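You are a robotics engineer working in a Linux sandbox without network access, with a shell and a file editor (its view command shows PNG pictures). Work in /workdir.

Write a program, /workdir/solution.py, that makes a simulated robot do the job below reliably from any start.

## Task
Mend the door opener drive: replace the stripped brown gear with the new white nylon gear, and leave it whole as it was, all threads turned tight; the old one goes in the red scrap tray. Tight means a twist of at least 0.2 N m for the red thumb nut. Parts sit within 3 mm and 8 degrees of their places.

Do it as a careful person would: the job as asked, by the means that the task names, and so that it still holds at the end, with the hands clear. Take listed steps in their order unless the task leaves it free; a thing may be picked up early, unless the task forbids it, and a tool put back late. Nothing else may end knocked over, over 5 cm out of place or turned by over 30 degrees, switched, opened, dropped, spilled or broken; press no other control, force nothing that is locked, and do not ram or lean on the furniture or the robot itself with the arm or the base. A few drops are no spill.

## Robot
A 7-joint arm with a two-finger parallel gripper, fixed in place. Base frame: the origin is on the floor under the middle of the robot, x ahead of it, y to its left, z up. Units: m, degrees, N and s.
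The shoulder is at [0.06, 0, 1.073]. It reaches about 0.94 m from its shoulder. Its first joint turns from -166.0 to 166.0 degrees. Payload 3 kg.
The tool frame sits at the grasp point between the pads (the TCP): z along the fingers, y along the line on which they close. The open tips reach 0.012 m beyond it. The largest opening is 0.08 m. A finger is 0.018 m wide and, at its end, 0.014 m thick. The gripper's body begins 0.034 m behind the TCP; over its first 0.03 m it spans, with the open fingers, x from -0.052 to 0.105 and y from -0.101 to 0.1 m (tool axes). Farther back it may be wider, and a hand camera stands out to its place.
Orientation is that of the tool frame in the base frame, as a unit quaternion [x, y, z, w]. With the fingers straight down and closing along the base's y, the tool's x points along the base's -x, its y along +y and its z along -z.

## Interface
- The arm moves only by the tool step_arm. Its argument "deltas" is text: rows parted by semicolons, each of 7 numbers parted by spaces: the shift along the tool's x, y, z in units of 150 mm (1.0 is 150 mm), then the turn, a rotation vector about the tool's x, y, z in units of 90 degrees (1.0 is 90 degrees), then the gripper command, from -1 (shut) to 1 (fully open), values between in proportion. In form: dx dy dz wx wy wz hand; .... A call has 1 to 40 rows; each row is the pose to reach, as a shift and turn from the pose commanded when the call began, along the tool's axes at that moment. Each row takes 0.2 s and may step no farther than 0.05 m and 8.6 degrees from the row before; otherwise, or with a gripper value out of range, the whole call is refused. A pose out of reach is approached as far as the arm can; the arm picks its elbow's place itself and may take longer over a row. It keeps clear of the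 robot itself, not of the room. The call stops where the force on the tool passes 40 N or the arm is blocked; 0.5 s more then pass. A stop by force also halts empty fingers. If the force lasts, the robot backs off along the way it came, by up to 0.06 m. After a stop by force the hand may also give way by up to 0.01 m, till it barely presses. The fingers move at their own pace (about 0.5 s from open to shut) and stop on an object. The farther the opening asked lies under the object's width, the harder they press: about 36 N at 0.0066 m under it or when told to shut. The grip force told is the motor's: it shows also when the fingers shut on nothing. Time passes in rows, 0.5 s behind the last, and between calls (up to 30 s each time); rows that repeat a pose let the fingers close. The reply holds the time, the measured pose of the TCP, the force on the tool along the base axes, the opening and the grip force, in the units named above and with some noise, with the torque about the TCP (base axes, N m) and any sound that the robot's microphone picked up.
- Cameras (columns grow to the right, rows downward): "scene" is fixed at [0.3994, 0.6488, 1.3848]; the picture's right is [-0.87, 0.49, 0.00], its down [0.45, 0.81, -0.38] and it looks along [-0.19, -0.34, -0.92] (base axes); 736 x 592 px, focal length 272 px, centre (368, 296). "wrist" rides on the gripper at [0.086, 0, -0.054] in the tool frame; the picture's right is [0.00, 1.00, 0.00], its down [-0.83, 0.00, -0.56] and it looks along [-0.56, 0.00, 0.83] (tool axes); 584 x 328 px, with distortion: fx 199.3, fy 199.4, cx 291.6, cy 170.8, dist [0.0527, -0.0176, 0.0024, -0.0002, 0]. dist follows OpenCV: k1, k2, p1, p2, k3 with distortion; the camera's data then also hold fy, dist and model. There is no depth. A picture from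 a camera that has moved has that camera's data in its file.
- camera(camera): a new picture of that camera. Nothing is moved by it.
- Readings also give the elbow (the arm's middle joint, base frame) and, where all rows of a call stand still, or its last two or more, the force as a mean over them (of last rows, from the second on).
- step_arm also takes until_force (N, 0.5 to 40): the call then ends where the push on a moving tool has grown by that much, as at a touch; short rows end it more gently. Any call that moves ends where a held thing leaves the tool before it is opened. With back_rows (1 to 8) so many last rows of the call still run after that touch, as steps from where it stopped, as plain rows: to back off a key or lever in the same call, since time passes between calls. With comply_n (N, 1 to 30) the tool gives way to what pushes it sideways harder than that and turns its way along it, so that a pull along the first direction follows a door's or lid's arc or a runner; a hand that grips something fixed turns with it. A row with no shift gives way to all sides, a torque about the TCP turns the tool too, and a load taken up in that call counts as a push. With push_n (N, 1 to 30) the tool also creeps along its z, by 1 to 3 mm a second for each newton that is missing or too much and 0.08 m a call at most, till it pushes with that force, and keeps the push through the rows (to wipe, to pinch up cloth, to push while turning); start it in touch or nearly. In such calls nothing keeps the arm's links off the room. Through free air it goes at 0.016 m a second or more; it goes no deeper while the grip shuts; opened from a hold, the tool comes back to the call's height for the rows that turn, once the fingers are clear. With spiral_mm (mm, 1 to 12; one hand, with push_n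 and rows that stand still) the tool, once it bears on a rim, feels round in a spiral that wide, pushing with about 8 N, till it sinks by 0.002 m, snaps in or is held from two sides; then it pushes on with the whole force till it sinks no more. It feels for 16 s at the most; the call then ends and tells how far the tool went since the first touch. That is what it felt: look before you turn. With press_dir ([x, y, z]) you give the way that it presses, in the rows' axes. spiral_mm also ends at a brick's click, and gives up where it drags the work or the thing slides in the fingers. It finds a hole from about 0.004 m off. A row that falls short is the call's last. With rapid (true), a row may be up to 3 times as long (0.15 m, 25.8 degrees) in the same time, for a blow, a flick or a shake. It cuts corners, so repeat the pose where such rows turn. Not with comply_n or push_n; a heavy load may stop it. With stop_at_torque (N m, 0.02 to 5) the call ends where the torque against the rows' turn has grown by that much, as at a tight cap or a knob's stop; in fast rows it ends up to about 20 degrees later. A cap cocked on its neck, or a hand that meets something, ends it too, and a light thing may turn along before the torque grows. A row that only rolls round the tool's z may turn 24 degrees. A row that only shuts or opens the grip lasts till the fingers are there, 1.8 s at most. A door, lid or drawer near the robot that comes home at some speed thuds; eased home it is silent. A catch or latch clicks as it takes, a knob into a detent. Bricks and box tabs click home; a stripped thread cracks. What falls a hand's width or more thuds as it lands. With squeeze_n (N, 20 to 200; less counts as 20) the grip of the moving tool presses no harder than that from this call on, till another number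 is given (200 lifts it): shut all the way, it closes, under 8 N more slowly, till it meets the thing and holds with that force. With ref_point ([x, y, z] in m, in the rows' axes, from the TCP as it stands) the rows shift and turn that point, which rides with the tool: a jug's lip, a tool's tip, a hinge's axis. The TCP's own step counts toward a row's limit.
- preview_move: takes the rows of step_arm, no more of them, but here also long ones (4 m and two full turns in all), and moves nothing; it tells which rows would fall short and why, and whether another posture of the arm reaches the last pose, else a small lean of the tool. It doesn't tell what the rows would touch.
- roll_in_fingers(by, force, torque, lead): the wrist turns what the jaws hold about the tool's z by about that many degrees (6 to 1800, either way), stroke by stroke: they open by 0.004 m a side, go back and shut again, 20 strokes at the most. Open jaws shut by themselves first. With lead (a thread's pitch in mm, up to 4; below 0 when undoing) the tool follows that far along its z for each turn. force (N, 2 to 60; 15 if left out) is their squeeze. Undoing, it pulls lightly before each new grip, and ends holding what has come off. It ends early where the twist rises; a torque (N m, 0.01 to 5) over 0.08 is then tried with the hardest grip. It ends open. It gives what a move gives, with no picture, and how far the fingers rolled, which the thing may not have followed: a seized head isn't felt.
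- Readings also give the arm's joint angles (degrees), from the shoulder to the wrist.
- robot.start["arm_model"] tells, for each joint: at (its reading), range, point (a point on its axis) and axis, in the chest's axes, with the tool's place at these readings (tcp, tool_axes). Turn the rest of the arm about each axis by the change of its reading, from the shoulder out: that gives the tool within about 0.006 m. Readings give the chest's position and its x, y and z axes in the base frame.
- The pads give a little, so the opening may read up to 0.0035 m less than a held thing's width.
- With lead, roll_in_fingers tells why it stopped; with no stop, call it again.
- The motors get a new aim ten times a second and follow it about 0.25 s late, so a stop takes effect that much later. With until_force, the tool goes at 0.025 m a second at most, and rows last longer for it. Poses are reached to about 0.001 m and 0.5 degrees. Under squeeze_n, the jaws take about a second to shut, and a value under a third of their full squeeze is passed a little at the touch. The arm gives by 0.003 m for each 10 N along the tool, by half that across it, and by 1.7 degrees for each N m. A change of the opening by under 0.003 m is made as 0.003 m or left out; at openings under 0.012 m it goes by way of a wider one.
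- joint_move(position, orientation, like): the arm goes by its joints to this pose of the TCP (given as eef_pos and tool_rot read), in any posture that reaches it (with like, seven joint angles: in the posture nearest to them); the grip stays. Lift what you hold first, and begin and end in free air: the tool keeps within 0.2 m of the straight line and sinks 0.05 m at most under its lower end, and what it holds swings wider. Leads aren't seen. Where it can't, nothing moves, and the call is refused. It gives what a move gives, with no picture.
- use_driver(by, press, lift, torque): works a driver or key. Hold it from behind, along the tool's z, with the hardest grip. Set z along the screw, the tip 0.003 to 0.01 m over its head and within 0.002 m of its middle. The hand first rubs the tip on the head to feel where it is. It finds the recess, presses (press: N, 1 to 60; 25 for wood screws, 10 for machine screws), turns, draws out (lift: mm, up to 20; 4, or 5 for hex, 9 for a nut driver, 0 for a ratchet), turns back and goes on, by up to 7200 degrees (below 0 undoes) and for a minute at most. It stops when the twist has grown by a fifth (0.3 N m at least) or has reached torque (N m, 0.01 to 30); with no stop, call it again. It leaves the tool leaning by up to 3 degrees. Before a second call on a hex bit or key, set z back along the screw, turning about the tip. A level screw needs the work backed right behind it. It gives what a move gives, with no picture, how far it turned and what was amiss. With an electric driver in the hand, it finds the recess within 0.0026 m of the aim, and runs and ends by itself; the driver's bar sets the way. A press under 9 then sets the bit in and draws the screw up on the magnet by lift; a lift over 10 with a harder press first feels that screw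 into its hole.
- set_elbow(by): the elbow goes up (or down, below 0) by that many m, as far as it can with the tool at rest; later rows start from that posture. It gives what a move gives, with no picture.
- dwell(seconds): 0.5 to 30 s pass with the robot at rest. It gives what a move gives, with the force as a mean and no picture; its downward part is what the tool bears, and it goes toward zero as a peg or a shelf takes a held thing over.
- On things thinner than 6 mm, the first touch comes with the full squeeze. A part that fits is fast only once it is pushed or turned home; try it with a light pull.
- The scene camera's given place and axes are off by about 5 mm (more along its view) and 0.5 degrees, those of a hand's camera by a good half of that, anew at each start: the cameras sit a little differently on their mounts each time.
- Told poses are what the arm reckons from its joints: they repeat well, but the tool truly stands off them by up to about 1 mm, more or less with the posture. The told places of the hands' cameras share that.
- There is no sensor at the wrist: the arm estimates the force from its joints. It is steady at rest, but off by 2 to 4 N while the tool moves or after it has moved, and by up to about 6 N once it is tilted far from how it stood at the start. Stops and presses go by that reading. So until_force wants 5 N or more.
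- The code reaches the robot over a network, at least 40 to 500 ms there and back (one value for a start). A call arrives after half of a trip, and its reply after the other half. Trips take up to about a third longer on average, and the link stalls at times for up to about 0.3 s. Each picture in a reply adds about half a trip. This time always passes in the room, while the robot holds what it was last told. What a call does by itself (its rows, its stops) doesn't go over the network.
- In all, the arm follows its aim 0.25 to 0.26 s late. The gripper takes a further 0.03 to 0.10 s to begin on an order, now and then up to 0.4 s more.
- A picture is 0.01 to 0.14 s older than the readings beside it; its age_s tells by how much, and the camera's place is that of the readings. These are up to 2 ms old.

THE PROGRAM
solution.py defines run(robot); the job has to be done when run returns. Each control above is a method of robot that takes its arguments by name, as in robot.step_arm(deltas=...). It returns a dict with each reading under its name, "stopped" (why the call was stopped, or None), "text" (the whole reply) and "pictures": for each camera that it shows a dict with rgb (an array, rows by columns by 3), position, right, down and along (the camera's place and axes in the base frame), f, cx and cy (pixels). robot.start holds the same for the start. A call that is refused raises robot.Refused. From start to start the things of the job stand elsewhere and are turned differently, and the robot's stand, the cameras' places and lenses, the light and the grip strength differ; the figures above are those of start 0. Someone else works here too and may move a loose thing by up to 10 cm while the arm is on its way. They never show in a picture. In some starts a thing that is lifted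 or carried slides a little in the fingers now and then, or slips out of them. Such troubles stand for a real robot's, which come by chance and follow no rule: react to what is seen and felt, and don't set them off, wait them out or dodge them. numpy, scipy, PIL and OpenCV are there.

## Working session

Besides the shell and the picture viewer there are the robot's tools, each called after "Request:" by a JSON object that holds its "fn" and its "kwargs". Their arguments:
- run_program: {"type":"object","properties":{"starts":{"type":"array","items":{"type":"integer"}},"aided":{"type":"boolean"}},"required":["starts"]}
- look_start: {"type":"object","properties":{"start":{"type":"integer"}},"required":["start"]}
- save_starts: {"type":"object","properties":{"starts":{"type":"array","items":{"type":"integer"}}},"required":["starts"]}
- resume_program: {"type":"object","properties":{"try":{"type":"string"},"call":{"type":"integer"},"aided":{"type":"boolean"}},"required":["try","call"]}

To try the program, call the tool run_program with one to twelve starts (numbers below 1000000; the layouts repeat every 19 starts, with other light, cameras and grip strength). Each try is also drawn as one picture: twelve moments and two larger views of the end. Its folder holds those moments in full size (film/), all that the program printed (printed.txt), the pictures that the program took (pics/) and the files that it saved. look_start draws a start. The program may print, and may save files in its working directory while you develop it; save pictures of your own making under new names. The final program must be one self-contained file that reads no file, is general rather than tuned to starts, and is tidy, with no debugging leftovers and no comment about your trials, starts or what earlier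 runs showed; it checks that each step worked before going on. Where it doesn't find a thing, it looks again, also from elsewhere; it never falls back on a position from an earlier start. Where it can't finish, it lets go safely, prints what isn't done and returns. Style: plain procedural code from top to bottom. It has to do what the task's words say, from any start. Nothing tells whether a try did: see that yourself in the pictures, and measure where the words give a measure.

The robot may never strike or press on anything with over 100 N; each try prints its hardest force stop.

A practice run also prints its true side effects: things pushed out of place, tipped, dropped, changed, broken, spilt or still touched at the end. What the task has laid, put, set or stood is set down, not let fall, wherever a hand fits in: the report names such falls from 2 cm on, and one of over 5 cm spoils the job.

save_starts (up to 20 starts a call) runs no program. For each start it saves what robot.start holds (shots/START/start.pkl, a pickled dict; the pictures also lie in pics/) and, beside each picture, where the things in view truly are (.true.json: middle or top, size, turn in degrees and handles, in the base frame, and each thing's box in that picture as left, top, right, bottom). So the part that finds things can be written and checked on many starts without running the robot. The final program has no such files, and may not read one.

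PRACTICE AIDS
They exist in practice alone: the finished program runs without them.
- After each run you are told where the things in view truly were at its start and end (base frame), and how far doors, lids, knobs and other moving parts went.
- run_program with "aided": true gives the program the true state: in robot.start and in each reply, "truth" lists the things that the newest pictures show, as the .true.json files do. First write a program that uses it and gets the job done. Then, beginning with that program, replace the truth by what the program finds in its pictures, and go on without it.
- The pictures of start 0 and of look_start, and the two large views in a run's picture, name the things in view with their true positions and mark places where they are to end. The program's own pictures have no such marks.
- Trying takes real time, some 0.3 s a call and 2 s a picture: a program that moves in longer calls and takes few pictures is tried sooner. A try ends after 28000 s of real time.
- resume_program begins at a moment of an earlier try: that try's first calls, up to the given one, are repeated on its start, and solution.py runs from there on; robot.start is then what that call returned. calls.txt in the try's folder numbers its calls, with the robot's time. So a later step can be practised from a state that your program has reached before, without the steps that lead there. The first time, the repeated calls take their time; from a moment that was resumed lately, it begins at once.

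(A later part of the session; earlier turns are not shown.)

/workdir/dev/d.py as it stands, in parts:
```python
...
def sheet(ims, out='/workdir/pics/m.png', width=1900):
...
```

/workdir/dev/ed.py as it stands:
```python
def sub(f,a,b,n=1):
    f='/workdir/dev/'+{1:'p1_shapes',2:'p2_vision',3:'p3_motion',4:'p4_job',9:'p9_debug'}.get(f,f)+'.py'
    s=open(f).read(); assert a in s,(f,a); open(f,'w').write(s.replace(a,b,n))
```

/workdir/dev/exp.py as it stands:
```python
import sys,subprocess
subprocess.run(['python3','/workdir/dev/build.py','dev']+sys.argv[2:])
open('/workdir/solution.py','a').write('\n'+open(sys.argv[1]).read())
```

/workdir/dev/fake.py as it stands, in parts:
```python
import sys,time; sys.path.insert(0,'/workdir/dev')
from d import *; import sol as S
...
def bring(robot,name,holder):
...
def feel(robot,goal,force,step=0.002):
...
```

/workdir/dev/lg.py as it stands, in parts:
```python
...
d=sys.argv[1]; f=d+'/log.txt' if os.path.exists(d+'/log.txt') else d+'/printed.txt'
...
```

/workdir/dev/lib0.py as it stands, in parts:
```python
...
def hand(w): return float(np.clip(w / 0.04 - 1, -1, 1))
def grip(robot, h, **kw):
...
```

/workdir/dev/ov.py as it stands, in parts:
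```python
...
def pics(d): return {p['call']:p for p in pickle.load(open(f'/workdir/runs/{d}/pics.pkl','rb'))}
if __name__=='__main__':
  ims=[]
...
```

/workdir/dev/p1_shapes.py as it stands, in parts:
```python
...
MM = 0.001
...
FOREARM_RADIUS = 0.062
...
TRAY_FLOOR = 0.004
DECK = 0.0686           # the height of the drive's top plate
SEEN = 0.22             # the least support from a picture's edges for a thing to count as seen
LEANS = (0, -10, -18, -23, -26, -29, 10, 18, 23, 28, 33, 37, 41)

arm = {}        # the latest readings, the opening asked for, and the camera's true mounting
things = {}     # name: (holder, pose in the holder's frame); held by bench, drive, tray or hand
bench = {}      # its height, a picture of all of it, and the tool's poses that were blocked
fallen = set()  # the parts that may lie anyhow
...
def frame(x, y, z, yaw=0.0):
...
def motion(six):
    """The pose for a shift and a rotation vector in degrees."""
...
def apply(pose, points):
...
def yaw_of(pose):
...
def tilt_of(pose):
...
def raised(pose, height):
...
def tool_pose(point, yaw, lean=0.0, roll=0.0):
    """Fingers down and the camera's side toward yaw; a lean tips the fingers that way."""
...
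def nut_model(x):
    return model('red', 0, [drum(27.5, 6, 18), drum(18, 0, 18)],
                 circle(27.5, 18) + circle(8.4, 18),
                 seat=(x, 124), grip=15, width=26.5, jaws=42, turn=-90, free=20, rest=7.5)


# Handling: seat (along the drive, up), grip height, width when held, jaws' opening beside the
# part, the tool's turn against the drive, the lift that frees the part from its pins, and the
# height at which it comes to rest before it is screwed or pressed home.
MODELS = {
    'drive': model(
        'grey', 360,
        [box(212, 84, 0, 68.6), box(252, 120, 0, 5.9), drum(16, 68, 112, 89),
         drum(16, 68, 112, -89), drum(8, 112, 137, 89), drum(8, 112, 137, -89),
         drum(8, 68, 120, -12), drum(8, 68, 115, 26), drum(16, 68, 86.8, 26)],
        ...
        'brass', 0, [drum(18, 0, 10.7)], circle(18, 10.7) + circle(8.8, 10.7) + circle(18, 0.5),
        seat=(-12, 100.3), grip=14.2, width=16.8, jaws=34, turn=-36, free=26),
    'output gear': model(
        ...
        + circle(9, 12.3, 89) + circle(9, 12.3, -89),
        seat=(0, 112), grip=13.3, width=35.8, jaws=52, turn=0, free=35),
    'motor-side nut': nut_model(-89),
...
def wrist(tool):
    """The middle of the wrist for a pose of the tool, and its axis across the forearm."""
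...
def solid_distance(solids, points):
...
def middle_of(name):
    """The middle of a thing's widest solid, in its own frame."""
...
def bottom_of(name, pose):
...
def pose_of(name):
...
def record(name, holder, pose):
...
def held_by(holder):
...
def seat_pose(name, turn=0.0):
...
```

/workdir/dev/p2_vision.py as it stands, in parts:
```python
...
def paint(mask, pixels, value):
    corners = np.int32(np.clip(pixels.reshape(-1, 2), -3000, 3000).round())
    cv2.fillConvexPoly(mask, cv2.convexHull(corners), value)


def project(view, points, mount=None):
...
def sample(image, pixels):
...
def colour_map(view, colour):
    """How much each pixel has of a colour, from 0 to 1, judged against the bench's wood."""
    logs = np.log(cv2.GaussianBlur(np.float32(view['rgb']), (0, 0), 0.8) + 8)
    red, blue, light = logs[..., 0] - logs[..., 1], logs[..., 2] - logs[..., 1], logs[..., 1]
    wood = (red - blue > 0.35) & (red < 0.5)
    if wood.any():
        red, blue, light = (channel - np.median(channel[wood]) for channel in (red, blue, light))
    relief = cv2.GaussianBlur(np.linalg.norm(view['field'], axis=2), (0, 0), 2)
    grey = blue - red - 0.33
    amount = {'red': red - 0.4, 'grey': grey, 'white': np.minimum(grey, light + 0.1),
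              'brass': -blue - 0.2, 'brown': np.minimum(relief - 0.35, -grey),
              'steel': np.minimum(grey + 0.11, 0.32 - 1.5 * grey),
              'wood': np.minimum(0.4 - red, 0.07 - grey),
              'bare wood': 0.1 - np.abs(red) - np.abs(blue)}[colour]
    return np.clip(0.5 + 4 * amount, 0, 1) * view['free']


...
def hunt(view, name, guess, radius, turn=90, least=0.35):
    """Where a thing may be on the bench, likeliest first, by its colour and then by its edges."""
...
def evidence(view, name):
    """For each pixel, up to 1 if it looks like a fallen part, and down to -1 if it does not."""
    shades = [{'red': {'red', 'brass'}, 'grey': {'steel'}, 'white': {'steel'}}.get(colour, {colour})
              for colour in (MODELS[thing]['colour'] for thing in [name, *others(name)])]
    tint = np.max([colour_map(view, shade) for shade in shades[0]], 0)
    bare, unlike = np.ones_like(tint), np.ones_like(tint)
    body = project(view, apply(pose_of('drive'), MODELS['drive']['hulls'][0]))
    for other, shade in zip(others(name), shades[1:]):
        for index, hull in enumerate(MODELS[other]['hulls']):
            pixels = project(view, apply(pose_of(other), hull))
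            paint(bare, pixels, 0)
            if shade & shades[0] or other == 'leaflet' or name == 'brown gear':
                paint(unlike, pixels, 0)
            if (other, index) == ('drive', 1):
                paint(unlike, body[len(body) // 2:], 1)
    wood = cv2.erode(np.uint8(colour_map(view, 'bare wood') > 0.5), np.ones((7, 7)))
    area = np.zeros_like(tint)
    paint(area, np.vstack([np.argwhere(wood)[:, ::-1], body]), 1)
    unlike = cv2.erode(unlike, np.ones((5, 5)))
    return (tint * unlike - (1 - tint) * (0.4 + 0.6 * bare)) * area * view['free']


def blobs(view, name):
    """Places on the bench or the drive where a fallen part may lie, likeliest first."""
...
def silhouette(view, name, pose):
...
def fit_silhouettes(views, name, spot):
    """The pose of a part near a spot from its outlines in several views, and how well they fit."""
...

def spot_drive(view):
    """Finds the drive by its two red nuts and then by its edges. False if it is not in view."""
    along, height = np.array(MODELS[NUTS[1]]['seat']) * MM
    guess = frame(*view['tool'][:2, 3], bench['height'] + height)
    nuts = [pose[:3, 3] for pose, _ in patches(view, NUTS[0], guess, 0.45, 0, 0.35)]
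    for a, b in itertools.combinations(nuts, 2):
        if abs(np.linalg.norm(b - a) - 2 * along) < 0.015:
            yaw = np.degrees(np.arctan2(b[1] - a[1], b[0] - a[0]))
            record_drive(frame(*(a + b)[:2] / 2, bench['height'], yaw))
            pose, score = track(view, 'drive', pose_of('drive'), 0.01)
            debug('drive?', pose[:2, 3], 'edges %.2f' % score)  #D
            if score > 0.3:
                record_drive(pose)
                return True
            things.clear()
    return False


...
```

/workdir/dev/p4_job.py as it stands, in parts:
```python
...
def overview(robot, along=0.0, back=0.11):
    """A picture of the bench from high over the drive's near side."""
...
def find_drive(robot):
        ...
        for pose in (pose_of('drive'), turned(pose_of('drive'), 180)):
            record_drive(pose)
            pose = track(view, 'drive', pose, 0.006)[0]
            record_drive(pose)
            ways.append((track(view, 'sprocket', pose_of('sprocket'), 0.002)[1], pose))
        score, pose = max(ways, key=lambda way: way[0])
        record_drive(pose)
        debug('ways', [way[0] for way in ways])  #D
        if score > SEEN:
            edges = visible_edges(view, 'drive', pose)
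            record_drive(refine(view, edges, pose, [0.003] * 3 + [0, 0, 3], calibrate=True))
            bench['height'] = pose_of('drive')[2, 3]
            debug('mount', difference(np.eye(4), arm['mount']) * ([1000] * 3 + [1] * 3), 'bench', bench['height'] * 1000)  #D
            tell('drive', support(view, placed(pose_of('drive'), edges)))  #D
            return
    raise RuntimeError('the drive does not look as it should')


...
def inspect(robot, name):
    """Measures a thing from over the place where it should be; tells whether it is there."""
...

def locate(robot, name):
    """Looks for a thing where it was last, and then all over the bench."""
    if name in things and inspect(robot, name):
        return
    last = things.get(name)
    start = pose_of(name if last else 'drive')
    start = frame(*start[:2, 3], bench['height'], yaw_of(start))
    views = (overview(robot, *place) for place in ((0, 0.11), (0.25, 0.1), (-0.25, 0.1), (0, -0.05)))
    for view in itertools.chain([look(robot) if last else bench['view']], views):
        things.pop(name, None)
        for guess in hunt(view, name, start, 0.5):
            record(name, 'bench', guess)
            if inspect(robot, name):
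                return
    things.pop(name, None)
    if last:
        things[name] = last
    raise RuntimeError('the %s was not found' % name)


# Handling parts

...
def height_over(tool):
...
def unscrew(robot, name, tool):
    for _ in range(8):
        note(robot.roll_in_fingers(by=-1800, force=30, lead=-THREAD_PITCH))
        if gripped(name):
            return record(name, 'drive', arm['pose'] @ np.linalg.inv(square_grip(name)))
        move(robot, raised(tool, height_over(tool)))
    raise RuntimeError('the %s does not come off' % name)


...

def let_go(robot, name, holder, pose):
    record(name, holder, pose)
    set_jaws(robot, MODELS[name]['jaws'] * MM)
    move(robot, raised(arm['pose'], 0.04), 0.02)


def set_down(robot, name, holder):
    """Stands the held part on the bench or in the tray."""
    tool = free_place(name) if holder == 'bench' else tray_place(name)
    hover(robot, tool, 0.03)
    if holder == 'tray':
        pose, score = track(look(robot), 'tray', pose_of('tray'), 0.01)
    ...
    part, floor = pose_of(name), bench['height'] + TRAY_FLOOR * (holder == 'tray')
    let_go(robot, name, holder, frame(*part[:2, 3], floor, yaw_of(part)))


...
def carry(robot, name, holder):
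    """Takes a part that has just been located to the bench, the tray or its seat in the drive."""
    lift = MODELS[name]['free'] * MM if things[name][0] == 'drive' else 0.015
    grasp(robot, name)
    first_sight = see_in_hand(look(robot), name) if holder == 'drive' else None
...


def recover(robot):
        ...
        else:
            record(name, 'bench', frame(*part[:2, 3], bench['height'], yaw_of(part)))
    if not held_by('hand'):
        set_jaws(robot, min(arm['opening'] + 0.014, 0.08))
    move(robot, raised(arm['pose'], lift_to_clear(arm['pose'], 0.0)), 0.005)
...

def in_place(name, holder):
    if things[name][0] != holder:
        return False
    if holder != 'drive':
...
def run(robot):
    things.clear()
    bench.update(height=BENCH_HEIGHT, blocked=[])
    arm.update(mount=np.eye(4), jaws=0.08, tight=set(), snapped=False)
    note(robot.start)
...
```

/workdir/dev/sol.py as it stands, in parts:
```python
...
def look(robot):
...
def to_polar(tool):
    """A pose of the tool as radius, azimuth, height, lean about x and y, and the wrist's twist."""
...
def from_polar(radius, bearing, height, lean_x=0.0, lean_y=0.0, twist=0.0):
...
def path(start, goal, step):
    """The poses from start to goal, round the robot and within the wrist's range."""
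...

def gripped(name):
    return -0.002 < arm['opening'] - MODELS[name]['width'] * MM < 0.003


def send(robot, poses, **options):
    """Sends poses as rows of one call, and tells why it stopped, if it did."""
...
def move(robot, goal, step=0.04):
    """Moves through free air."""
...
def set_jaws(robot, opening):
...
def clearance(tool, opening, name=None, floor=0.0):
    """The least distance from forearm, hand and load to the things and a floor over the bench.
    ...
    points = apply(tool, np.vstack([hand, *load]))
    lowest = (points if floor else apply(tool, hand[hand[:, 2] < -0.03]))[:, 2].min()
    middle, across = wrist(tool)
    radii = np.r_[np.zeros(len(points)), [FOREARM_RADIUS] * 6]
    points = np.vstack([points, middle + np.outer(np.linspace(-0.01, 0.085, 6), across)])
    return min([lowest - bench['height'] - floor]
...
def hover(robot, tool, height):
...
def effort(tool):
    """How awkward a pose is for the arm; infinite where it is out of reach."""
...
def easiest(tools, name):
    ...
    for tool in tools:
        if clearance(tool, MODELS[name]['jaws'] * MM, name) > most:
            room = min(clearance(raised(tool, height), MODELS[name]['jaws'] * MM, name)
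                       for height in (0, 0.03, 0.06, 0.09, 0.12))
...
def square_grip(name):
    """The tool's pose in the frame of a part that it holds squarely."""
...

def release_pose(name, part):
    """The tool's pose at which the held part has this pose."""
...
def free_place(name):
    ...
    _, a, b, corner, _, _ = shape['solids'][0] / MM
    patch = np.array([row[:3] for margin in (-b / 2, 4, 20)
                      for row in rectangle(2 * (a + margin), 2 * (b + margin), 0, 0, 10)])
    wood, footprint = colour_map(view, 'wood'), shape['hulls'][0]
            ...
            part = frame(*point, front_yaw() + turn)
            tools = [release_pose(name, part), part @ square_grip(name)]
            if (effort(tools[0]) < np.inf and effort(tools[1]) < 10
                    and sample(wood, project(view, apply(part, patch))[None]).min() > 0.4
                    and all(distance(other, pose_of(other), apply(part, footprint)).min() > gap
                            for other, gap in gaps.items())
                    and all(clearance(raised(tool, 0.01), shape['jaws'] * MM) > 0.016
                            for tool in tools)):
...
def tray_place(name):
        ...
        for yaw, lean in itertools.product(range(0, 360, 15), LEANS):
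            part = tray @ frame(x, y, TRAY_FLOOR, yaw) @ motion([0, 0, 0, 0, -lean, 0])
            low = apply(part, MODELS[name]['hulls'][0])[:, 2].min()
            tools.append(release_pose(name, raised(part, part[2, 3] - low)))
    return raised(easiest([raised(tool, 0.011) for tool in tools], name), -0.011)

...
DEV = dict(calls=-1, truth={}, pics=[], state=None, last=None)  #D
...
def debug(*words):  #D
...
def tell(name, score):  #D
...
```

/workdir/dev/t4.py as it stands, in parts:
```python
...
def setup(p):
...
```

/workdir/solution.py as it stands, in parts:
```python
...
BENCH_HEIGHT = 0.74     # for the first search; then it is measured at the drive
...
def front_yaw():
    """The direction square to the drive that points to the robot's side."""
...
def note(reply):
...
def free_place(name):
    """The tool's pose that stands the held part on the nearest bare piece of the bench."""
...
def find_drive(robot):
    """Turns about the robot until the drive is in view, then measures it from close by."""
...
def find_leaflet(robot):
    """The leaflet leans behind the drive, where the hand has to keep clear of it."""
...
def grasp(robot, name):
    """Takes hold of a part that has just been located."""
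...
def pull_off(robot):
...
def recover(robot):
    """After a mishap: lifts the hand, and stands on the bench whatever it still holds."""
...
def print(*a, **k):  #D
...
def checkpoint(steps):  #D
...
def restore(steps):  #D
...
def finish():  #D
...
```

View /workdir/pics/m.png

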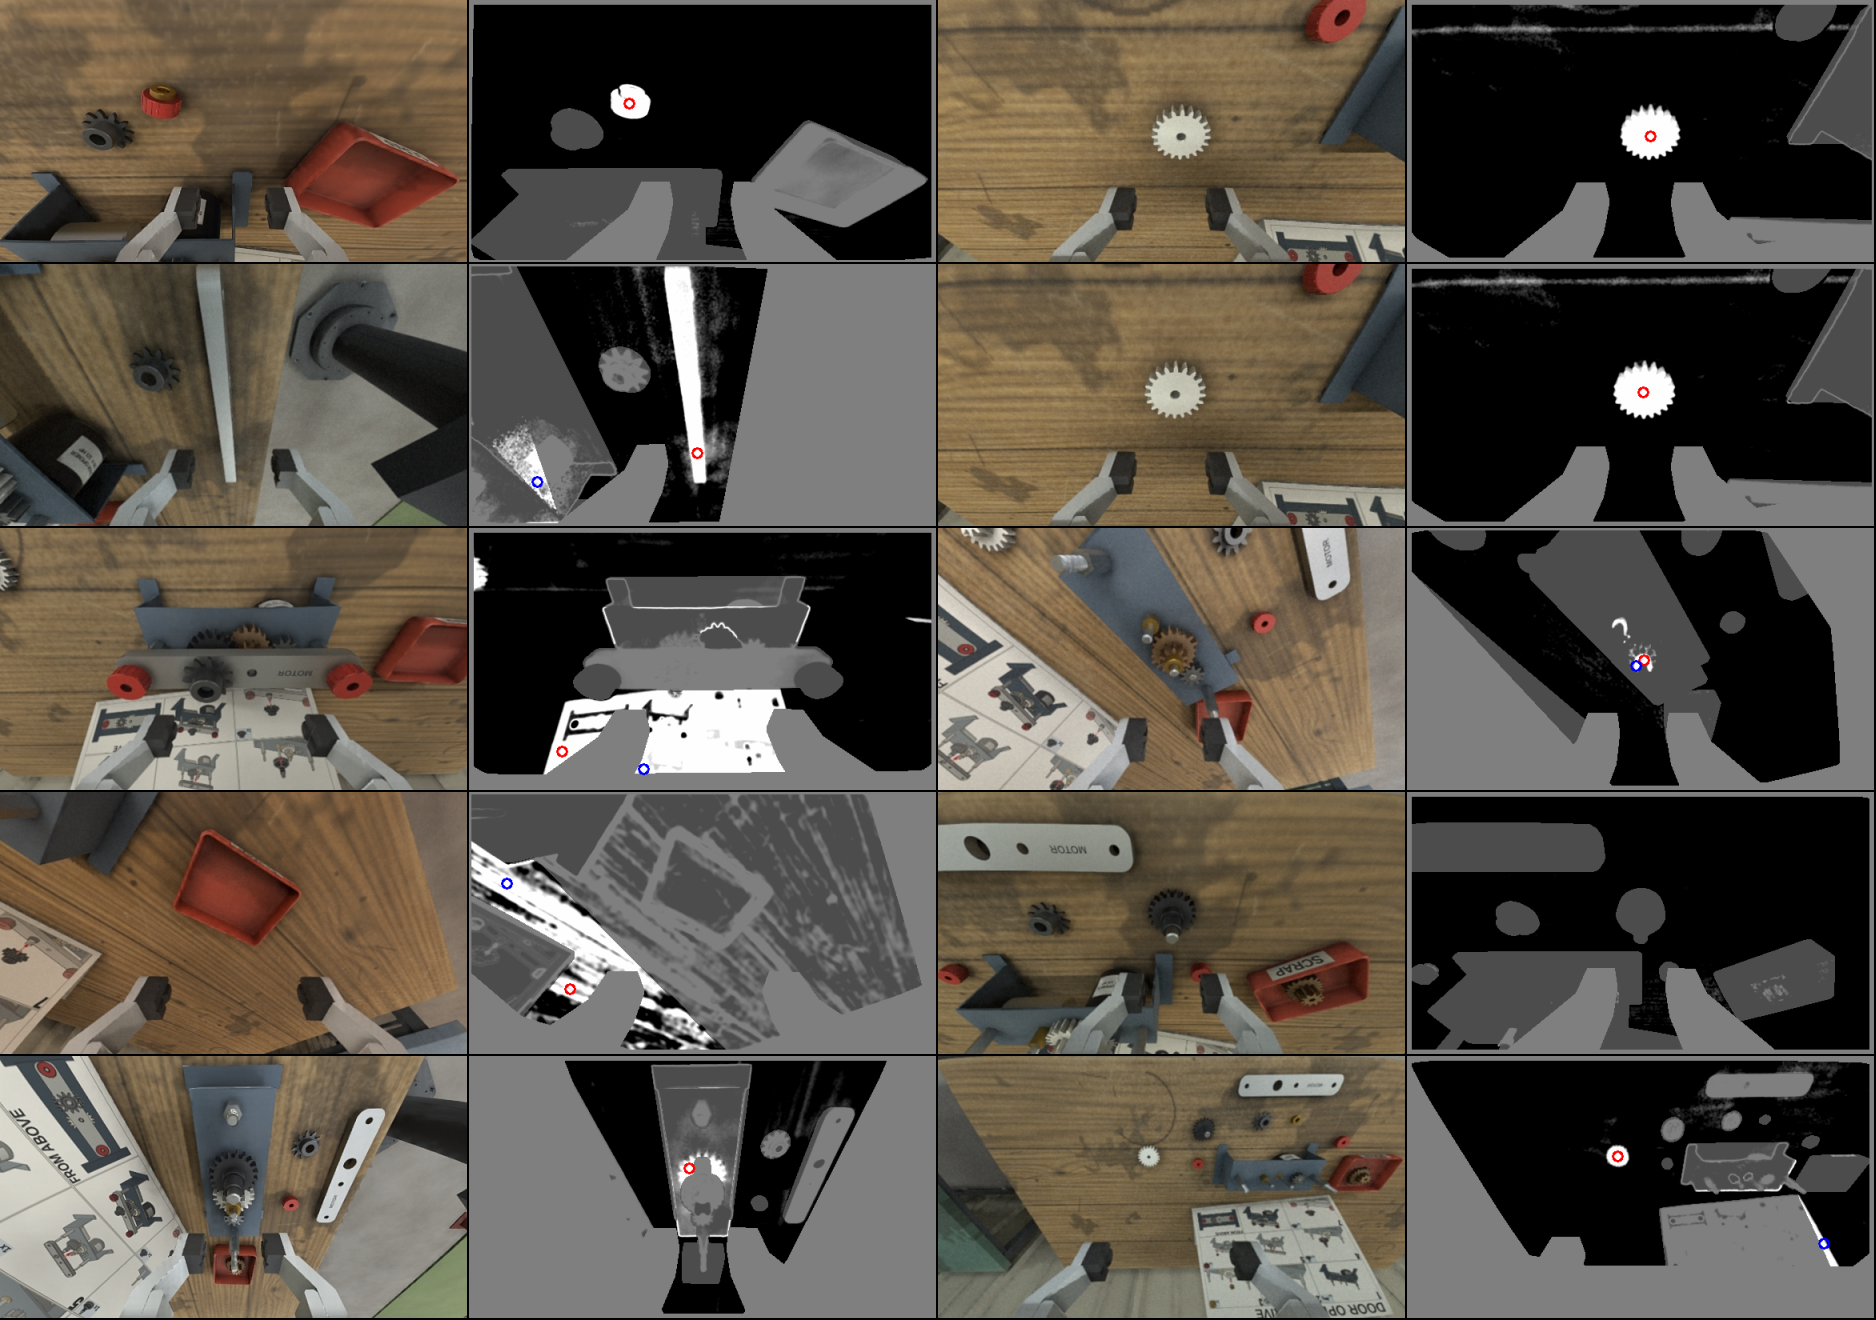

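```bash
cd /workdir; cat > /tmp/e2.py <<'E'
import sys; sys.path.insert(0,'/workdir/dev')
from ed import sub
sub(2,'''    corners = np.int32(np.clip(pixels.reshape(-1, 2), -3000, 3000).round())
    cv2.fillConvexPoly(mask, cv2.convexHull(corners), value)''','''    corners = np.int32(pixels[np.abs(pixels).max(-1) < 2000].round())
    if len(corners):
        cv2.fillConvexPoly(mask, cv2.convexHull(corners), value)''')
sub(2,"if shade & shades[0] or other == 'leaflet' or name == 'brown gear':","if shade & shades[0] or other == 'leaflet' or (other == 'drive' and index > 1):")
sub(2,"""    relief = cv2.GaussianBlur(np.linalg.norm(view['field'], axis=2), (0, 0), 2)
""","")
sub(2,"""    amount = {""","""    warm_or_dark = np.maximum(2 * (red - blue) - 0.22, -0.55 - light)
    amount = {""")
sub(2,"np.minimum(relief - 0.35, -grey)","np.min([warm_or_dark, -grey, 0.33 - red], 0)")
sub(2,'''def spot_drive(view):''','''def label_up(views, pose):
    """Of the four poses with the bridge's outline, the one that fits its label and its big hole."""
    marks = np.array([np.linspace([start, y, 12.3], [end, y, 12.3], 30) * MM for start, end, y in
                      ((-66, -34, -3), (-66, -34, 0), (-66, -34, 3), (14, 38, 6), (14, 38, -6))])

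    def contrast(option):
        facing = [view for view in views if (np.linalg.inv(option) @ view['camera'])[2, 3] > 0.045]
        rows = [(view, project(view, apply(option, marks))) for view in facing]
        return max([sample(view['soft'][..., 1], pixels).std(1).sum() for view, pixels in rows
                    if sample(view['free'], pixels).min() > 0.99], default=0)

    flips = np.vstack([np.zeros(3), 180 * np.eye(3)])
    debug('label', [float(contrast(pose @ motion([*middle_of('bridge'), *flip]) @ frame(*-middle_of('bridge')))) for flip in flips])  #D
    return max((pose @ motion([*middle_of('bridge'), *flip]) @ frame(*-middle_of('bridge'))
                for flip in flips), key=contrast)


def spot_drive(view):''')
sub(1,"LEANS = (0, -10, -18, -23, -26, -29, 10, 18, 23, 28, 33, 37, 41)\n","""LEANS = (0, -10, -18, -23, -26, -29, 10, 18, 23, 28, 33, 37, 41)
RIGHTING_LEANS = range(-30, 51, 5)
RIGHTING_ROLL = 26
""")
sub(1,"turn=-90, free=20, rest=7.5)","turn=-90, free=20, rest=7.5,\n                 seen=0.55)")
sub(1,"jaws=34, turn=-36, free=26)","jaws=34, turn=-36, free=26, seen=0.45)")
sub(1,"jaws=52, turn=0, free=35)","jaws=52, turn=0, free=35, seen=0.6)")
sub(1,"""# part, the tool's turn against the drive, the lift that frees the part from its pins, and the
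# height at which it comes to rest before it is screwed or pressed home.""","""# part, the tool's turn against the drive, the lift that frees the part from its pins, the
# height at which it comes to rest before it is screwed or pressed home, and the support that
# it must have from a picture to count as seen on the bench.""")
sub(3,'''def gripped(name):
''','''def gripped(name):
    if name in fallen:
        return arm['opening'] > 0.006
''')
sub(3,'''def send(robot''','''def open_jaws(name):
    """The opening at which the fingers are clear of a part."""
    return min(arm['opening'] + 0.016, 0.08) if name in fallen else MODELS[name]['jaws'] * MM


def send(robot''')
sub(3,'''    lowest = (points if floor else apply(tool, hand[hand[:, 2] < -0.03]))[:, 2].min()
    middle, across = wrist(tool)
''','''    lowest = (points if floor else apply(tool, hand[hand[:, 2] < -0.03]))[:, 2].min()
    middle, across = wrist(tool)
    lowest = min(lowest, middle[2] + min(0.085 * across[2], 0) - FOREARM_RADIUS)
''')
sub(3,"if clearance(tool, MODELS[name]['jaws'] * MM, name) > most:","if clearance(tool, open_jaws(name), name) > most:")
sub(3,"min(clearance(raised(tool, height), MODELS[name]['jaws'] * MM, name)","min(clearance(raised(tool, height), open_jaws(name), name)")
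sub(3,'''def release_pose(name, part):''','''def righting(held, yaw=0.0):
    """The tool's attitude that brings a part, held in this way, as near to upright as may be."""
    tools = [tool_pose([0, 0, 0], yaw, lean) for lean in RIGHTING_LEANS]
    tools += [tool_pose([0, 0, 0], yaw, 0, roll) for roll in (RIGHTING_ROLL, -RIGHTING_ROLL)]
    return min(tools, key=lambda tool: tilt_of(tool @ held))


def fallen_grip(name):
    """The tool's pose and opening at a fallen part, from which the hand can right it the most."""
    pose, grips = pose_of(name), []
    points, middle = apply(pose, np.vstack(MODELS[name]['hulls'])), apply(pose, middle_of(name))
    yaws = np.degrees(np.arctan2(pose[1, 2], pose[0, 2])) + np.arange(0, 360, 15)
    if name == 'bridge':
        yaws, middle = yaw_of(pose) + np.array([0, 180]), middle + [0, 0, 0.01 * abs(pose[2, 1])]
    for yaw, lean in itertools.product(yaws, RIGHTING_LEANS):
        tool = tool_pose(middle, yaw, lean) @ frame(0, 0, -0.003)
        across = apply(np.linalg.inv(tool), points)[:, 1]
        tool = tool @ frame(0, (across.min() + across.max()) / 2, 0)
        tool[2, 3] = max(tool[2, 3], points[:, 2].min() + (0.017 if lean else 0.014))
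        held = np.linalg.inv(tool) @ pose
        grips.append((5 * tilt_of(righting(held) @ held) + effort(tool), tool, np.ptp(across)))
    grips.sort(key=lambda grip: grip[0])
    for play, room in ((0.016, 0.004), (0.008, 0.001)):
        for cost, tool, width in grips:
            if cost < np.inf and all(clearance(raised(tool, height), width + play, name) > room
                                     for height in (0.002, 0.02, 0.04, 0.07, 0.1)):
                return tool, width + play
    raise RuntimeError('the hand cannot get at the %s' % name)


def resting(name, attitude, point):
    """The tool's pose with this attitude at which the held part comes down on this point."""
    part = attitude @ things[name][1]
    x, y, _ = point - apply(part, middle_of(name))
    return frame(x, y, point[2] + max(-bottom_of(name, part), 0.016)) @ attitude


def release_pose(name, part):''')
sub(3,'''            tools = [release_pose(name, part), part @ square_grip(name)]
''','''            tools = [release_pose(name, part), part @ square_grip(name)]
            if name in fallen:
                tools[0] = resting(name, righting(things[name][1], yaw_of(part)), point)
''')
sub(3,"clearance(raised(tool, 0.01), shape['jaws'] * MM) > 0.016","clearance(raised(tool, 0.01), open_jaws(name)) > 0.016")
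sub(3,'''    patch = np.array([row[:3] for margin in (-b / 2, 4, 20)
''','''    margins = [-b / 2, 4, 20] + [45] * (name in fallen and name != 'bridge')
    patch = np.array([row[:3] for margin in margins
''')
sub(3,'''            part = tray @ frame(x, y, TRAY_FLOOR, yaw) @ motion([0, 0, 0, 0, -lean, 0])
            low = apply(part, MODELS[name]['hulls'][0])[:, 2].min()
            tools.append(release_pose(name, raised(part, part[2, 3] - low)))
''','''            attitude = tool_pose([0, 0, 0], yaw_of(tray) + yaw, lean)
            tools.append(resting(name, attitude, apply(tray, [x, y, TRAY_FLOOR])))
''')
sub(4,'''    if score > SEEN:
        record(name, holder, pose)
        tell(name, score)  #D
    return score > SEEN
''','''    seen = score > (SEEN if holder == 'drive' else shape.get('seen', SEEN))
    if seen:
        record(name, holder, pose)
        tell(name, score)  #D
    return seen
''')
s=open('/workdir/dev/p4_job.py').read()
a=s.index('def locate(robot'); b=s.index('# Handling parts')
s=s[:a]+'''def overviews(robot, first):
    yield first
    for place in ((0, 0.11), (0.25, 0.1), (-0.25, 0.1), (0, -0.15)):
        yield overview(robot, *place)


def seek_standing(robot, name):
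    """Looks all over the bench for a thing that stands upright; tells whether it was found."""
    last = things.get(name)
    start = pose_of(name if last else 'drive')
    start = frame(*start[:2, 3], bench['height'], yaw_of(start))
    for view in overviews(robot, look(robot) if last else bench['view']):
        things.pop(name, None)
        for guess in hunt(view, name, start, 0.5):
            record(name, 'bench', guess)
            if inspect(robot, name):
                return True
    things.pop(name, None)
    if last:
        things[name] = last
    return False


def study(robot, name, spot):
    """Looks at a spot from four sides; the pose of the part that lies there, or None."""
    radius, bearing, height, *_ = to_polar(tool_pose(spot, 0))
    height += 0.11 if name == 'bridge' else 0.08
    views = []
    set_jaws(robot, 0.08)
    for twist in sorted((-80, 10, 100, 190), reverse=bool(arm['wrist'] > 55)):
        hover(robot, from_polar(np.clip(radius, 0.38, 0.76), bearing, height, twist=twist), 0.0)
        views.append(look(robot))
    pose, overlap = fit_silhouettes(views, name, spot)
    debug('study', name, apply(pose, middle_of(name)) * 1000, 'tilt', tilt_of(pose), 'bottom', (bottom_of(name, pose) - bench['height']) * 1000, 'overlap', float(overlap))  #D
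    DEV['pics'][-1].update(study=(name, spot, pose))  #D
    if overlap < 0.6:
        return None
    return label_up(views, pose) if name == 'bridge' else pose


def record_fallen(robot, name, pose):
    """Notes a fallen part where it was found, and clears it if a close look shows it upright."""
    middle, upright = apply(pose, middle_of(name)), tilt_of(pose) < 15
    if name == 'collar':
        upright |= tilt_of(pose) > 165
    in_tray = solid_distance(MODELS['tray']['solids'], apply(np.linalg.inv(pose_of('tray')), middle))
    fallen.discard(name)
    if name == 'brown gear' and in_tray < 0.005:
        return record(name, 'tray', pose)
    if upright and np.linalg.norm((middle - seat_pose(name)[:3, 3])[:2]) < 0.005:
        return record(name, 'drive', seat_pose(name))
    if upright and bottom_of(name, pose) < bench['height'] + 0.004:
        record(name, 'bench', frame(*middle[:2], bench['height'], yaw_of(pose)))
        if inspect(robot, name):
            return
    fallen.add(name)
    record(name, 'bench', pose)


def seek_fallen(robot, name):
    """Looks all over the bench and the drive for a part that may lie anyhow."""
    tried = []
    for view in overviews(robot, look(robot)):
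        for spot in blobs(view, name):
            if all(np.linalg.norm(spot - other) > 0.03 for other in tried):
                tried.append(spot)
                pose = study(robot, name, spot)
                if pose is not None:
                    record_fallen(robot, name, pose)
                    return True
    return False


def locate(robot, name):
    """Looks for a thing where it was last, and then all over the bench."""
    if name not in fallen:
        if name in things and inspect(robot, name):
            return
        if name not in held_by('drive') + held_by('tray') and seek_standing(robot, name):
            return
    if name == 'tray' or not seek_fallen(robot, name):
        fallen.discard(name)
        raise RuntimeError('the %s was not found' % name)


'''+s[b:]
open('/workdir/dev/p4_job.py','w').write(s)
sub(4,'''def let_go(robot, name, holder, pose):
    record(name, holder, pose)
    set_jaws(robot, MODELS[name]['jaws'] * MM)
''','''def grasp_fallen(robot, name):
    tool, opening = fallen_grip(name)
    debug('fallen grip', to_polar(tool), opening * 1000)  #D
    set_jaws(robot, opening)
    hover(robot, tool, 0.05)
    if feel(robot, tool, 8, 0.003) and height_over(tool) > 0.005:
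        bench['blocked'].append(tool)
        raise RuntimeError('the fingers met something over the %s' % name)
    set_jaws(robot, 0.0)
    if not gripped(name):
        bench['blocked'].append(tool)
        raise RuntimeError('the fingers missed the %s' % name)
    record(name, 'hand', pose_of(name))


def let_go(robot, name, holder, pose):
    record(name, holder, pose)
    set_jaws(robot, open_jaws(name))
    if name in fallen:
        move(robot, arm['pose'] @ frame(0, 0, -0.02), 0.005)
''')
sub(4,'''    let_go(robot, name, holder, frame(*part[:2, 3], floor, yaw_of(part)))
''','''    let_go(robot, name, holder, part if name in fallen else frame(*part[:2, 3], floor, yaw_of(part)))
''')
sub(4,'''    lift = MODELS[name]['free'] * MM if things[name][0] == 'drive' else 0.015
''','''    if name in fallen:
        grasp_fallen(robot, name)
        move(robot, raised(arm['pose'], 0.04), 0.005)
        return set_down(robot, name, 'tray' if holder == 'tray' else 'bench')
    lift = MODELS[name]['free'] * MM if things[name][0] == 'drive' else 0.015
''')
sub(4,'''            record(name, 'bench', frame(*part[:2, 3], bench['height'], yaw_of(part)))
''','''            record(name, 'bench', frame(*part[:2, 3], bench['height'], yaw_of(part)))
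            fallen.add(name)
''')
sub(4,'''    if things[name][0] != holder:
        return False''','''    if things[name][0] != holder or name in fallen:
        return False''')
sub(4,"    for _ in range(8):\n        try:\n            if mishap","    for _ in range(12):\n        try:\n            if mishap")
sub(4,"    things.clear()\n    bench.update","    things.clear()\n    fallen.clear()\n    bench.update")
E
python3 /tmp/e2.py; python3 dev/build.py lib; python3 dev/fake.py 1 3 4 13 16 19
```

```text
Traceback (most recent call last):
  File "/workdir/dev/fake.py", line 46, in <module>
    r=R(L); t0=time.time(); run(r); print(s,'t %.0f calls %d cpu %.0f'%(r.t,r.n,time.time()-t0),*out,flush=True)
                            ~~~^^^
  File "/workdir/dev/sol.py", line 1414, in run
    bring(robot, *steps[0])
    ~~~~~^^^^^^^^^^^^^^^^^^
  File "/workdir/dev/fake.py", line 25, in bring
    cur[0]=name; t0=time.time(); real_bring(robot,name,holder)
                                 ~~~~~~~~~~^^^^^^^^^^^^^^^^^^^
  File "/workdir/dev/sol.py", line 1375, in bring
    locate(robot, name)
    ~~~~~~^^^^^^^^^^^^^
  File "/workdir/dev/sol.py", line 1137, in locate
    if name not in held_by('drive') + held_by('tray') and seek_standing(robot, name):
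                                                          ~~~~~~~~~~~~~^^^^^^^^^^^^^
  File "/workdir/dev/sol.py", line 1072, in seek_standing
    for guess in hunt(view, name, start, 0.5):
                 ~~~~^^^^^^^^^^^^^^^^^^^^^^^^
  File "/workdir/dev/fake.py", line 45, in <lambda>
    S.hunt=lambda v,n,*a:[{'leaflet':lambda:P('leaflet')@LEAFLET_STANCE,'tray':lambda:P('red scrap tray'),'white gear':lambda:P('white nylon gear')}[n]()]
                          ~~~~~~~~~~~~~~~~~~~~~~~~~~~~~~~~~~~~~~~~~~~~~~~~~~~~~~~~~~~~~~~~~~~~~~~~~~~~~~~~~~~~~~~~~~~~~~~~~~~~~~~~~~~~~~~~~~~~~~~~~~^^^
KeyError: 'bridge'
```

```bash
cd /workdir; python3 - <<'E'
import sys; sys.path.insert(0,'/workdir/dev')
from ed import sub
sub('fake',"(g,0.6 if","(g,0.7 if")
sub(9,"truth=DEV['truth']))","truth=DEV['truth'], fallen=set(fallen)))")
E
python3 dev/build.py lib; python3 dev/fake.py 1 3 4 13 16 19
cat > dev/x/e5.py <<'E'
def toss(robot, name, rng, deck=False):
    """practice only: picks a part and lets it tumble"""
    locate(robot, name)
    lift = MODELS[name]['free'] * MM if things[name][0] == 'drive' else 0.015
    grasp(robot, name)
    if name == 'sprocket' and lift > 0.02: pull_off(robot)
    move(robot, raised(arm['pose'], lift), 0.01)
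    place = free_place(name) @ things[name][1]
    point, yaw = place[:3, 3].copy(), front_yaw() + rng.choice([90, -90]) + rng.uniform(-20, 20)
    lean, roll = rng.uniform(50, 75), 0
    if name == 'bridge': lean, roll, yaw = 0, rng.choice([-1, 1]) * 70, yaw_of(place)
    if deck: point, lean = apply(pose_of('drive'), [rng.uniform(0.04, 0.07), rng.uniform(-0.02, 0.02), DECK]), rng.uniform(30, 50)
    for y in (yaw, yaw + 180, yaw + 30, yaw + 150):
        tool = resting(name, tool_pose([0, 0, 0], y, lean, roll), point)
        if effort(tool) < np.inf: break
    h = 0.012
    while clearance(raised(tool, h), 0.06, name) < 0.01: h += 0.005
    hover(robot, tool, h); move(robot, raised(tool, h))
    part = pose_of(name); record(name, 'bench', part); fallen.add(name)
    set_jaws(robot, 0.06); move(robot, raised(arm['pose'], 0.05))
    debug('TOSSED', name, lean, h * 1000)
def run(robot):
    things.clear(); bench.update(height=BENCH_HEIGHT, blocked=[]); arm.update(mount=np.eye(4), jaws=0.08, tight=set(),snapped=False); note(robot.start)
    rng = np.random.default_rng(int(robot.start['pictures']['wrist']['rgb'].sum()) if robot.start.get('pictures') else 1)
    try:
        if not restore([0]*14):
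            find_drive(robot); find_leaflet(robot); locate(robot, 'tray'); locate(robot, 'white gear')
        for k, (name, deck) in enumerate(PLAN):
            checkpoint([(name, deck)] * (len(PLAN) - k))
            try: toss(robot, name, rng, rng.random() < deck)
            except RuntimeError as e:
                debug('mishap in toss', e); recover(robot)
            try: bring(robot, name, 'tray' if name == 'brown gear' else 'bench'); debug('RIGHTED', name)
            except RuntimeError as e:
                debug('GAVE UP', name); recover(robot)
    except Exception:
        import traceback; print(traceback.format_exc())
    finish()
E
(cat dev/x/e5.py; echo "PLAN=[('white gear',0),('sprocket',0)]") > /tmp/e5a.py; python3 dev/exp.py /tmp/e5a.py runs/021_start30/state14.pkl; sed -i 's/for _ in range(12):/for _ in range(5):/' solution.py
```

```text
The drive is mended and the old gear is in the scrap tray.
1 t 379 calls 213 cpu 7 brown tw20 lean10 str0.631 clr12|
The drive is mended and the old gear is in the scrap tray.
3 t 384 calls 217 cpu 7 tray tw21 lean10 str0.687 clr58| tray tw21 lean10 str0.687 clr66| brown tw21 lean10 str0.689 clr11| tray tw21 lean10 str0.687 clr52| brown tw18 lean10 str0.695 clr16|
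The drive is mended and the old gear is in the scrap tray.
4 t 387 calls 215 cpu 7 brown tw-8 lean10 str0.535 clr10|
The drive is mended and the old gear is in the scrap tray.
13 t 403 calls 230 cpu 8 white tw20 lean29 str0.702 clr15| white tw14 lean29 str0.700 clr14|
The drive is mended and the old gear is in the scrap tray.
16 t 416 calls 233 cpu 8 white tw29 lean29 str0.715 clr4| brown tw11 lean10 str0.542 clr10| white tw29 lean29 str0.715 clr12|
The drive is mended and the old gear is in the scrap tray.
19 t 428 calls 231 cpu 7 white tw3 lean29 str0.705 clr66| brown tw-5 lean10 str0.669 clr10| white tw192 lean41 str0.708 clr7|
```

Request:
{"fn": "resume_program", "kwargs": {"try": "021_start30", "call": 12, "aided": true}}

```text
start 30: the program ran to its end; ended at 152 s after 70 calls; force stops 0; side effects: opener gear is still touched; picture: runs/023_start30/film.png
truly, at the start (base frame, m): white nylon gear middle [0.641, 0.442, 0.754], turned 159.0 degrees; output gear middle [0.467, 0.539, 0.854], turned -39.0 degrees; gear bridge middle [0.446, 0.555, 0.858], turned -39.0 degrees; red thumb nut middle [0.377, 0.61, 0.873], turned -39.0 degrees; red thumb nut middle [0.516, 0.5, 0.873], turned -39.0 degrees; drive sprocket middle [0.467, 0.539, 0.879], turned -39.0 degrees; stripped brown gear middle [0.437, 0.563, 0.826], turned -39.0 degrees; scrap tray top [0.225, 0.689, 0.744], turned -28.0 degrees; motor pinion middle [0.407, 0.586, 0.819], turned to 0.0 degrees (shut 0.0, open 360.0); door opener drive middle [0.446, 0.555, 0.809], turned -39.0 degrees
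truly, at the end (base frame, m): white nylon gear middle [0.622, 0.202, 0.765], turned 160.0 degrees; output gear middle [0.467, 0.539, 0.854], turned -39.0 degrees; gear bridge middle [0.446, 0.555, 0.858], turned -39.0 degrees; red thumb nut middle [0.377, 0.61, 0.873], turned -39.0 degrees; red thumb nut middle [0.516, 0.5, 0.873], turned -39.0 degrees; drive sprocket middle [0.467, 0.539, 0.879], turned -39.0 degrees; stripped brown gear middle [0.437, 0.563, 0.826], turned -39.0 degrees; scrap tray top [0.225, 0.689, 0.744], turned -28.0 degrees; door opener drive middle [0.446, 0.555, 0.809], turned -39.0 degrees
truly, parts that move: motor pinion turns from 0 (shut) to 360 (open) degrees: 0 at the start, 0 to 0 on the way, 0 at the end
Trying again: the hand cannot get at the white gear.
Trying again: the white gear finds no stand here.
Trying again: the white gear finds no stand here.
Trying again: the white gear finds no stand here.
Trying again: the white gear finds no stand here.
Traceback (most recent call last):
  File "solution.py", line 1510, in run
    try: bring(robot, name, 'tray' if name == 'brown gear' else 'bench'); debug('RIGHTED', name)
         ~~~~~^^^^^^^^^^^^^^^^^^^^^^^^^^^^^^^^^^^^^^^^^^^^^^^^^^^^^^^^^^
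  File "solution.py", line 1383, in bring
    raise RuntimeError('the %s could not be brought to the %s' % (name, holder))
RuntimeError: the white gear could not be brought to the bench

During handling of the above exception, another exception occurred:

Traceback (most recent call last):
  File "solution.py", line 1512, in run
    debug('GAVE UP', name); recover(robot)
                            ~~~~~~~^^^^^^^
  File "solution.py", line 1353, in recover
    set_down(robot, name, 'bench')
    ~~~~~~~~^^^^^^^^^^^^^^^^^^^^^^
  File "solution.py", line 1247, in set_down
    raise RuntimeError('the %s finds no stand here' % name)
RuntimeError: the white gear finds no stand here
```

```bash
cd /workdir; python3 dev/lg.py runs/023_start30 0 999 | cut -c1-220 | head -50; cat > dev/st.py <<'E'
# overlays of silhouette studies: st.py run[:call] ...  [-r refit]
import sys; sys.path.insert(0,'/workdir/dev')
from ov import *
def studies(d):
    P=list(pics(d).values())
    for i,p in enumerate(P):
        if 'study' in p: yield p,P[i-3:i+1]
def tile(v,name,pose,size=150):
    m=silhouette(v,name,pose); im=(255*(v['rgb'][...,::-1]/255.)**.75).astype(np.uint8)
    c=project(v,apply(pose,middle_of(name))); r=max(30,np.sqrt(m.sum())*(1.6 if name=='bridge' else 0.95)); s=size/2/r
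    A=np.float32([[s,0,size/2-c[0]*s],[0,s,size/2-c[1]*s]]); im=cv2.warpAffine(im,A,(size,size),flags=cv2.INTER_CUBIC); m=cv2.warpAffine(m,A,(size,size))
    cv2.drawContours(im,cv2.findContours(np.uint8(m>.5),cv2.RETR_LIST,cv2.CHAIN_APPROX_NONE)[0],-1,(0,255,0),1); return im
if __name__=='__main__':
  ims=[]
  for a in sys.argv[1:]:
    if a[0]=='-': continue
    d,*c=a.split(':')
    for p,Q in studies(d):
        if c and str(p['call']) not in c: continue
        views=[setup(q) for q in Q]; name,spot,pose=p['study']
        if '-r' in sys.argv:
            t=time.time(); pose,o=fit_silhouettes(views,name,spot); print(d,p['call'],name,'tilt %.0f bottom %.1f overlap %.2f cpu %.1f'%(tilt_of(pose),(bottom_of(name,pose)-bench['height'])*1e3,o,time.time()-t))
        if '-e' in sys.argv: views=views[:2]+[dict(v,rgb=np.uint8(np.dstack([evidence(v,name)*127+128]*3))) for v in views[:2]]
        im=np.hstack([tile(v,name,pose) for v in views]); cv2.putText(im,'%s:%d t%.0f'%(d[9:],p['call'],tilt_of(pose)),(2,12),0,.45,(0,255,255)); ims.append(im)
  sheet(ims,width=1850)
E
python3 dev/st.py 023_start30 -r
```

```text
 [17 #12] STEP (white gear, 0) left 2
 [19 #14] inspect white gear bench [-0.06 0.05 -0.22 0 0 -0.01] edges 0.61
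 [19 #14] truth white gear [0.4 0.7 -1.5 0 ] tilt 0 edges 0.61
 [22 #15] reply (11, {uf: 8}) z 797.4 F [1.2, -0.2, 0.9] T [0.09, 0.28, 0.05] open 44.1 g 0.10 []
 [25 #16] reply (9, {uf: 8}) z 766.8 F [1.0, -0.5, 0.8] T [0.32, 0.2, 0.0] open 44.1 g 0.00 []
 [35 #22] reply (1, {}) z 914.7 F [5.4, 0.5, -2.9] T [-0.15, 0.17, 0.24] open 60.0 g 0.10 [heard: thud]
 [36 #23] TOSSED white gear 72.33 142.00
 [36 #24] blob white gear [0.79 0.75 0.75] 0.14
 [60 #39] study white gear [745.13 708.43 765.64] tilt 90.62 bottom 0.00 overlap 0.84
Trying again: the hand cannot get at the white gear.
 [60 #39] mishap the hand cannot get at the white gear
 [64 #41] blob white gear [0.58 0.45 0.75] 0.61
 [64 #41] blob white gear [0.3 0.64 0.75] 0.27
 [84 #57] study white gear [586.63 463.01 765.94] tilt 70.86 bottom 0.00 overlap 0.93
 [84 #57] fallen grip [0.7 41.22 0.77 29.82 3.27 55.05] 69.34
 [98 #61] reply (18, {uf: 8}) z 768.0 F [2.2, -0.6, 0.1] T [0.4, 0.48, -0.12] open 69.0 g 0.20 []
 [112 #67] reply (14, {uf: 8}) z 771.3 F [0.7, -1.4, 4.9] T [0.28, 0.17, -0.33] open 53.4 g 42.10 []
 [114 #68] reply (38, {uf: 6}) z 771.3 F [1.1, -0.7, 1.9] T [0.18, 0.22, -0.24] open 53.4 g 41.80 ["@ 4: FORCE"]
 [114 #68] set down white gear True high by 16.53
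Trying again: the white gear finds no stand here.
 [114 #68] mishap the white gear finds no stand here
 [123 #71] reply (14, {uf: 8}) z 770.6 F [0.9, 1.3, 8.0] T [0.18, 0.22, 0.1] open 53.4 g 41.50 []
 [124 #72] reply (37, {uf: 6}) z 770.6 F [1.7, 2.2, 4.3] T [0.18, 0.24, 0.09] open 53.4 g 41.80 ["@ 4: FORCE"]
 [124 #72] set down white gear True high by 15.83
Trying again: the white gear finds no stand here.
 [124 #72] mishap the white gear finds no stand here
 [134 #75] reply (13, {uf: 8}) z 771.4 F [2.4, -1.5, 3.7] T [0.1, 0.36, 0.12] open 53.4 g 41.70 []
 [135 #76] reply (38, {uf: 6}) z 771.4 F [2.8, -0.6, 0.8] T [0.12, 0.38, 0.13] open 53.4 g 42.40 ["@ 4: FORCE"]
 [135 #76] set down white gear True high by 16.63
Trying again: the white gear finds no stand here.
 [135 #76] mishap the white gear finds no stand here
 [142 #79] reply (13, {uf: 8}) z 771.5 F [2.3, -1.2, 0.0] T [0.17, 0.33, 0.28] open 53.4 g 41.90 ["@ 13: FORCE"]
 [142 #79] set down white gear True high by 16.73
Trying again: the white gear finds no stand here.
 [142 #79] mishap the white gear finds no stand here
 [142 #79] GAVE UP white gear
 [152 #82] reply (13, {uf: 8}) z 771.4 F [1.3, 0.3, 4.0] T [0.39, 0.14, -0.01] open 53.4 g 41.90 ["@ 13: FORCE"]
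 [152 #82] set down white gear True high by 16.63
Traceback (most recent call last):
 File "solution.py", line 1510, in run
 try: bring(robot, name, tray if name == brown gear else bench); debug(RIGHTED, name)
 ~~~~~^^^^^^^^^^^^^^^^^^^^^^^^^^^^^^^^^^^^^^^^^^^^^^^^^^^^^^^^^^
 File "solution.py", line 1383, in bring
 raise RuntimeError(the %s could not be brought to the %s % (name, holder))
RuntimeError: the white gear could not be brought to the bench
During handling of the above exception, another exception occurred:
Traceback (most recent call last):
 File "solution.py", line 1512, in run
 debug(GAVE UP, name); recover(robot)
 ~~~~~~~^^^^^^^
023_start30 39 white gear tilt 91 bottom 0.0 overlap 0.84 cpu 2.3
023_start30 57 white gear tilt 71 bottom 0.0 overlap 0.93 cpu 2.2
```

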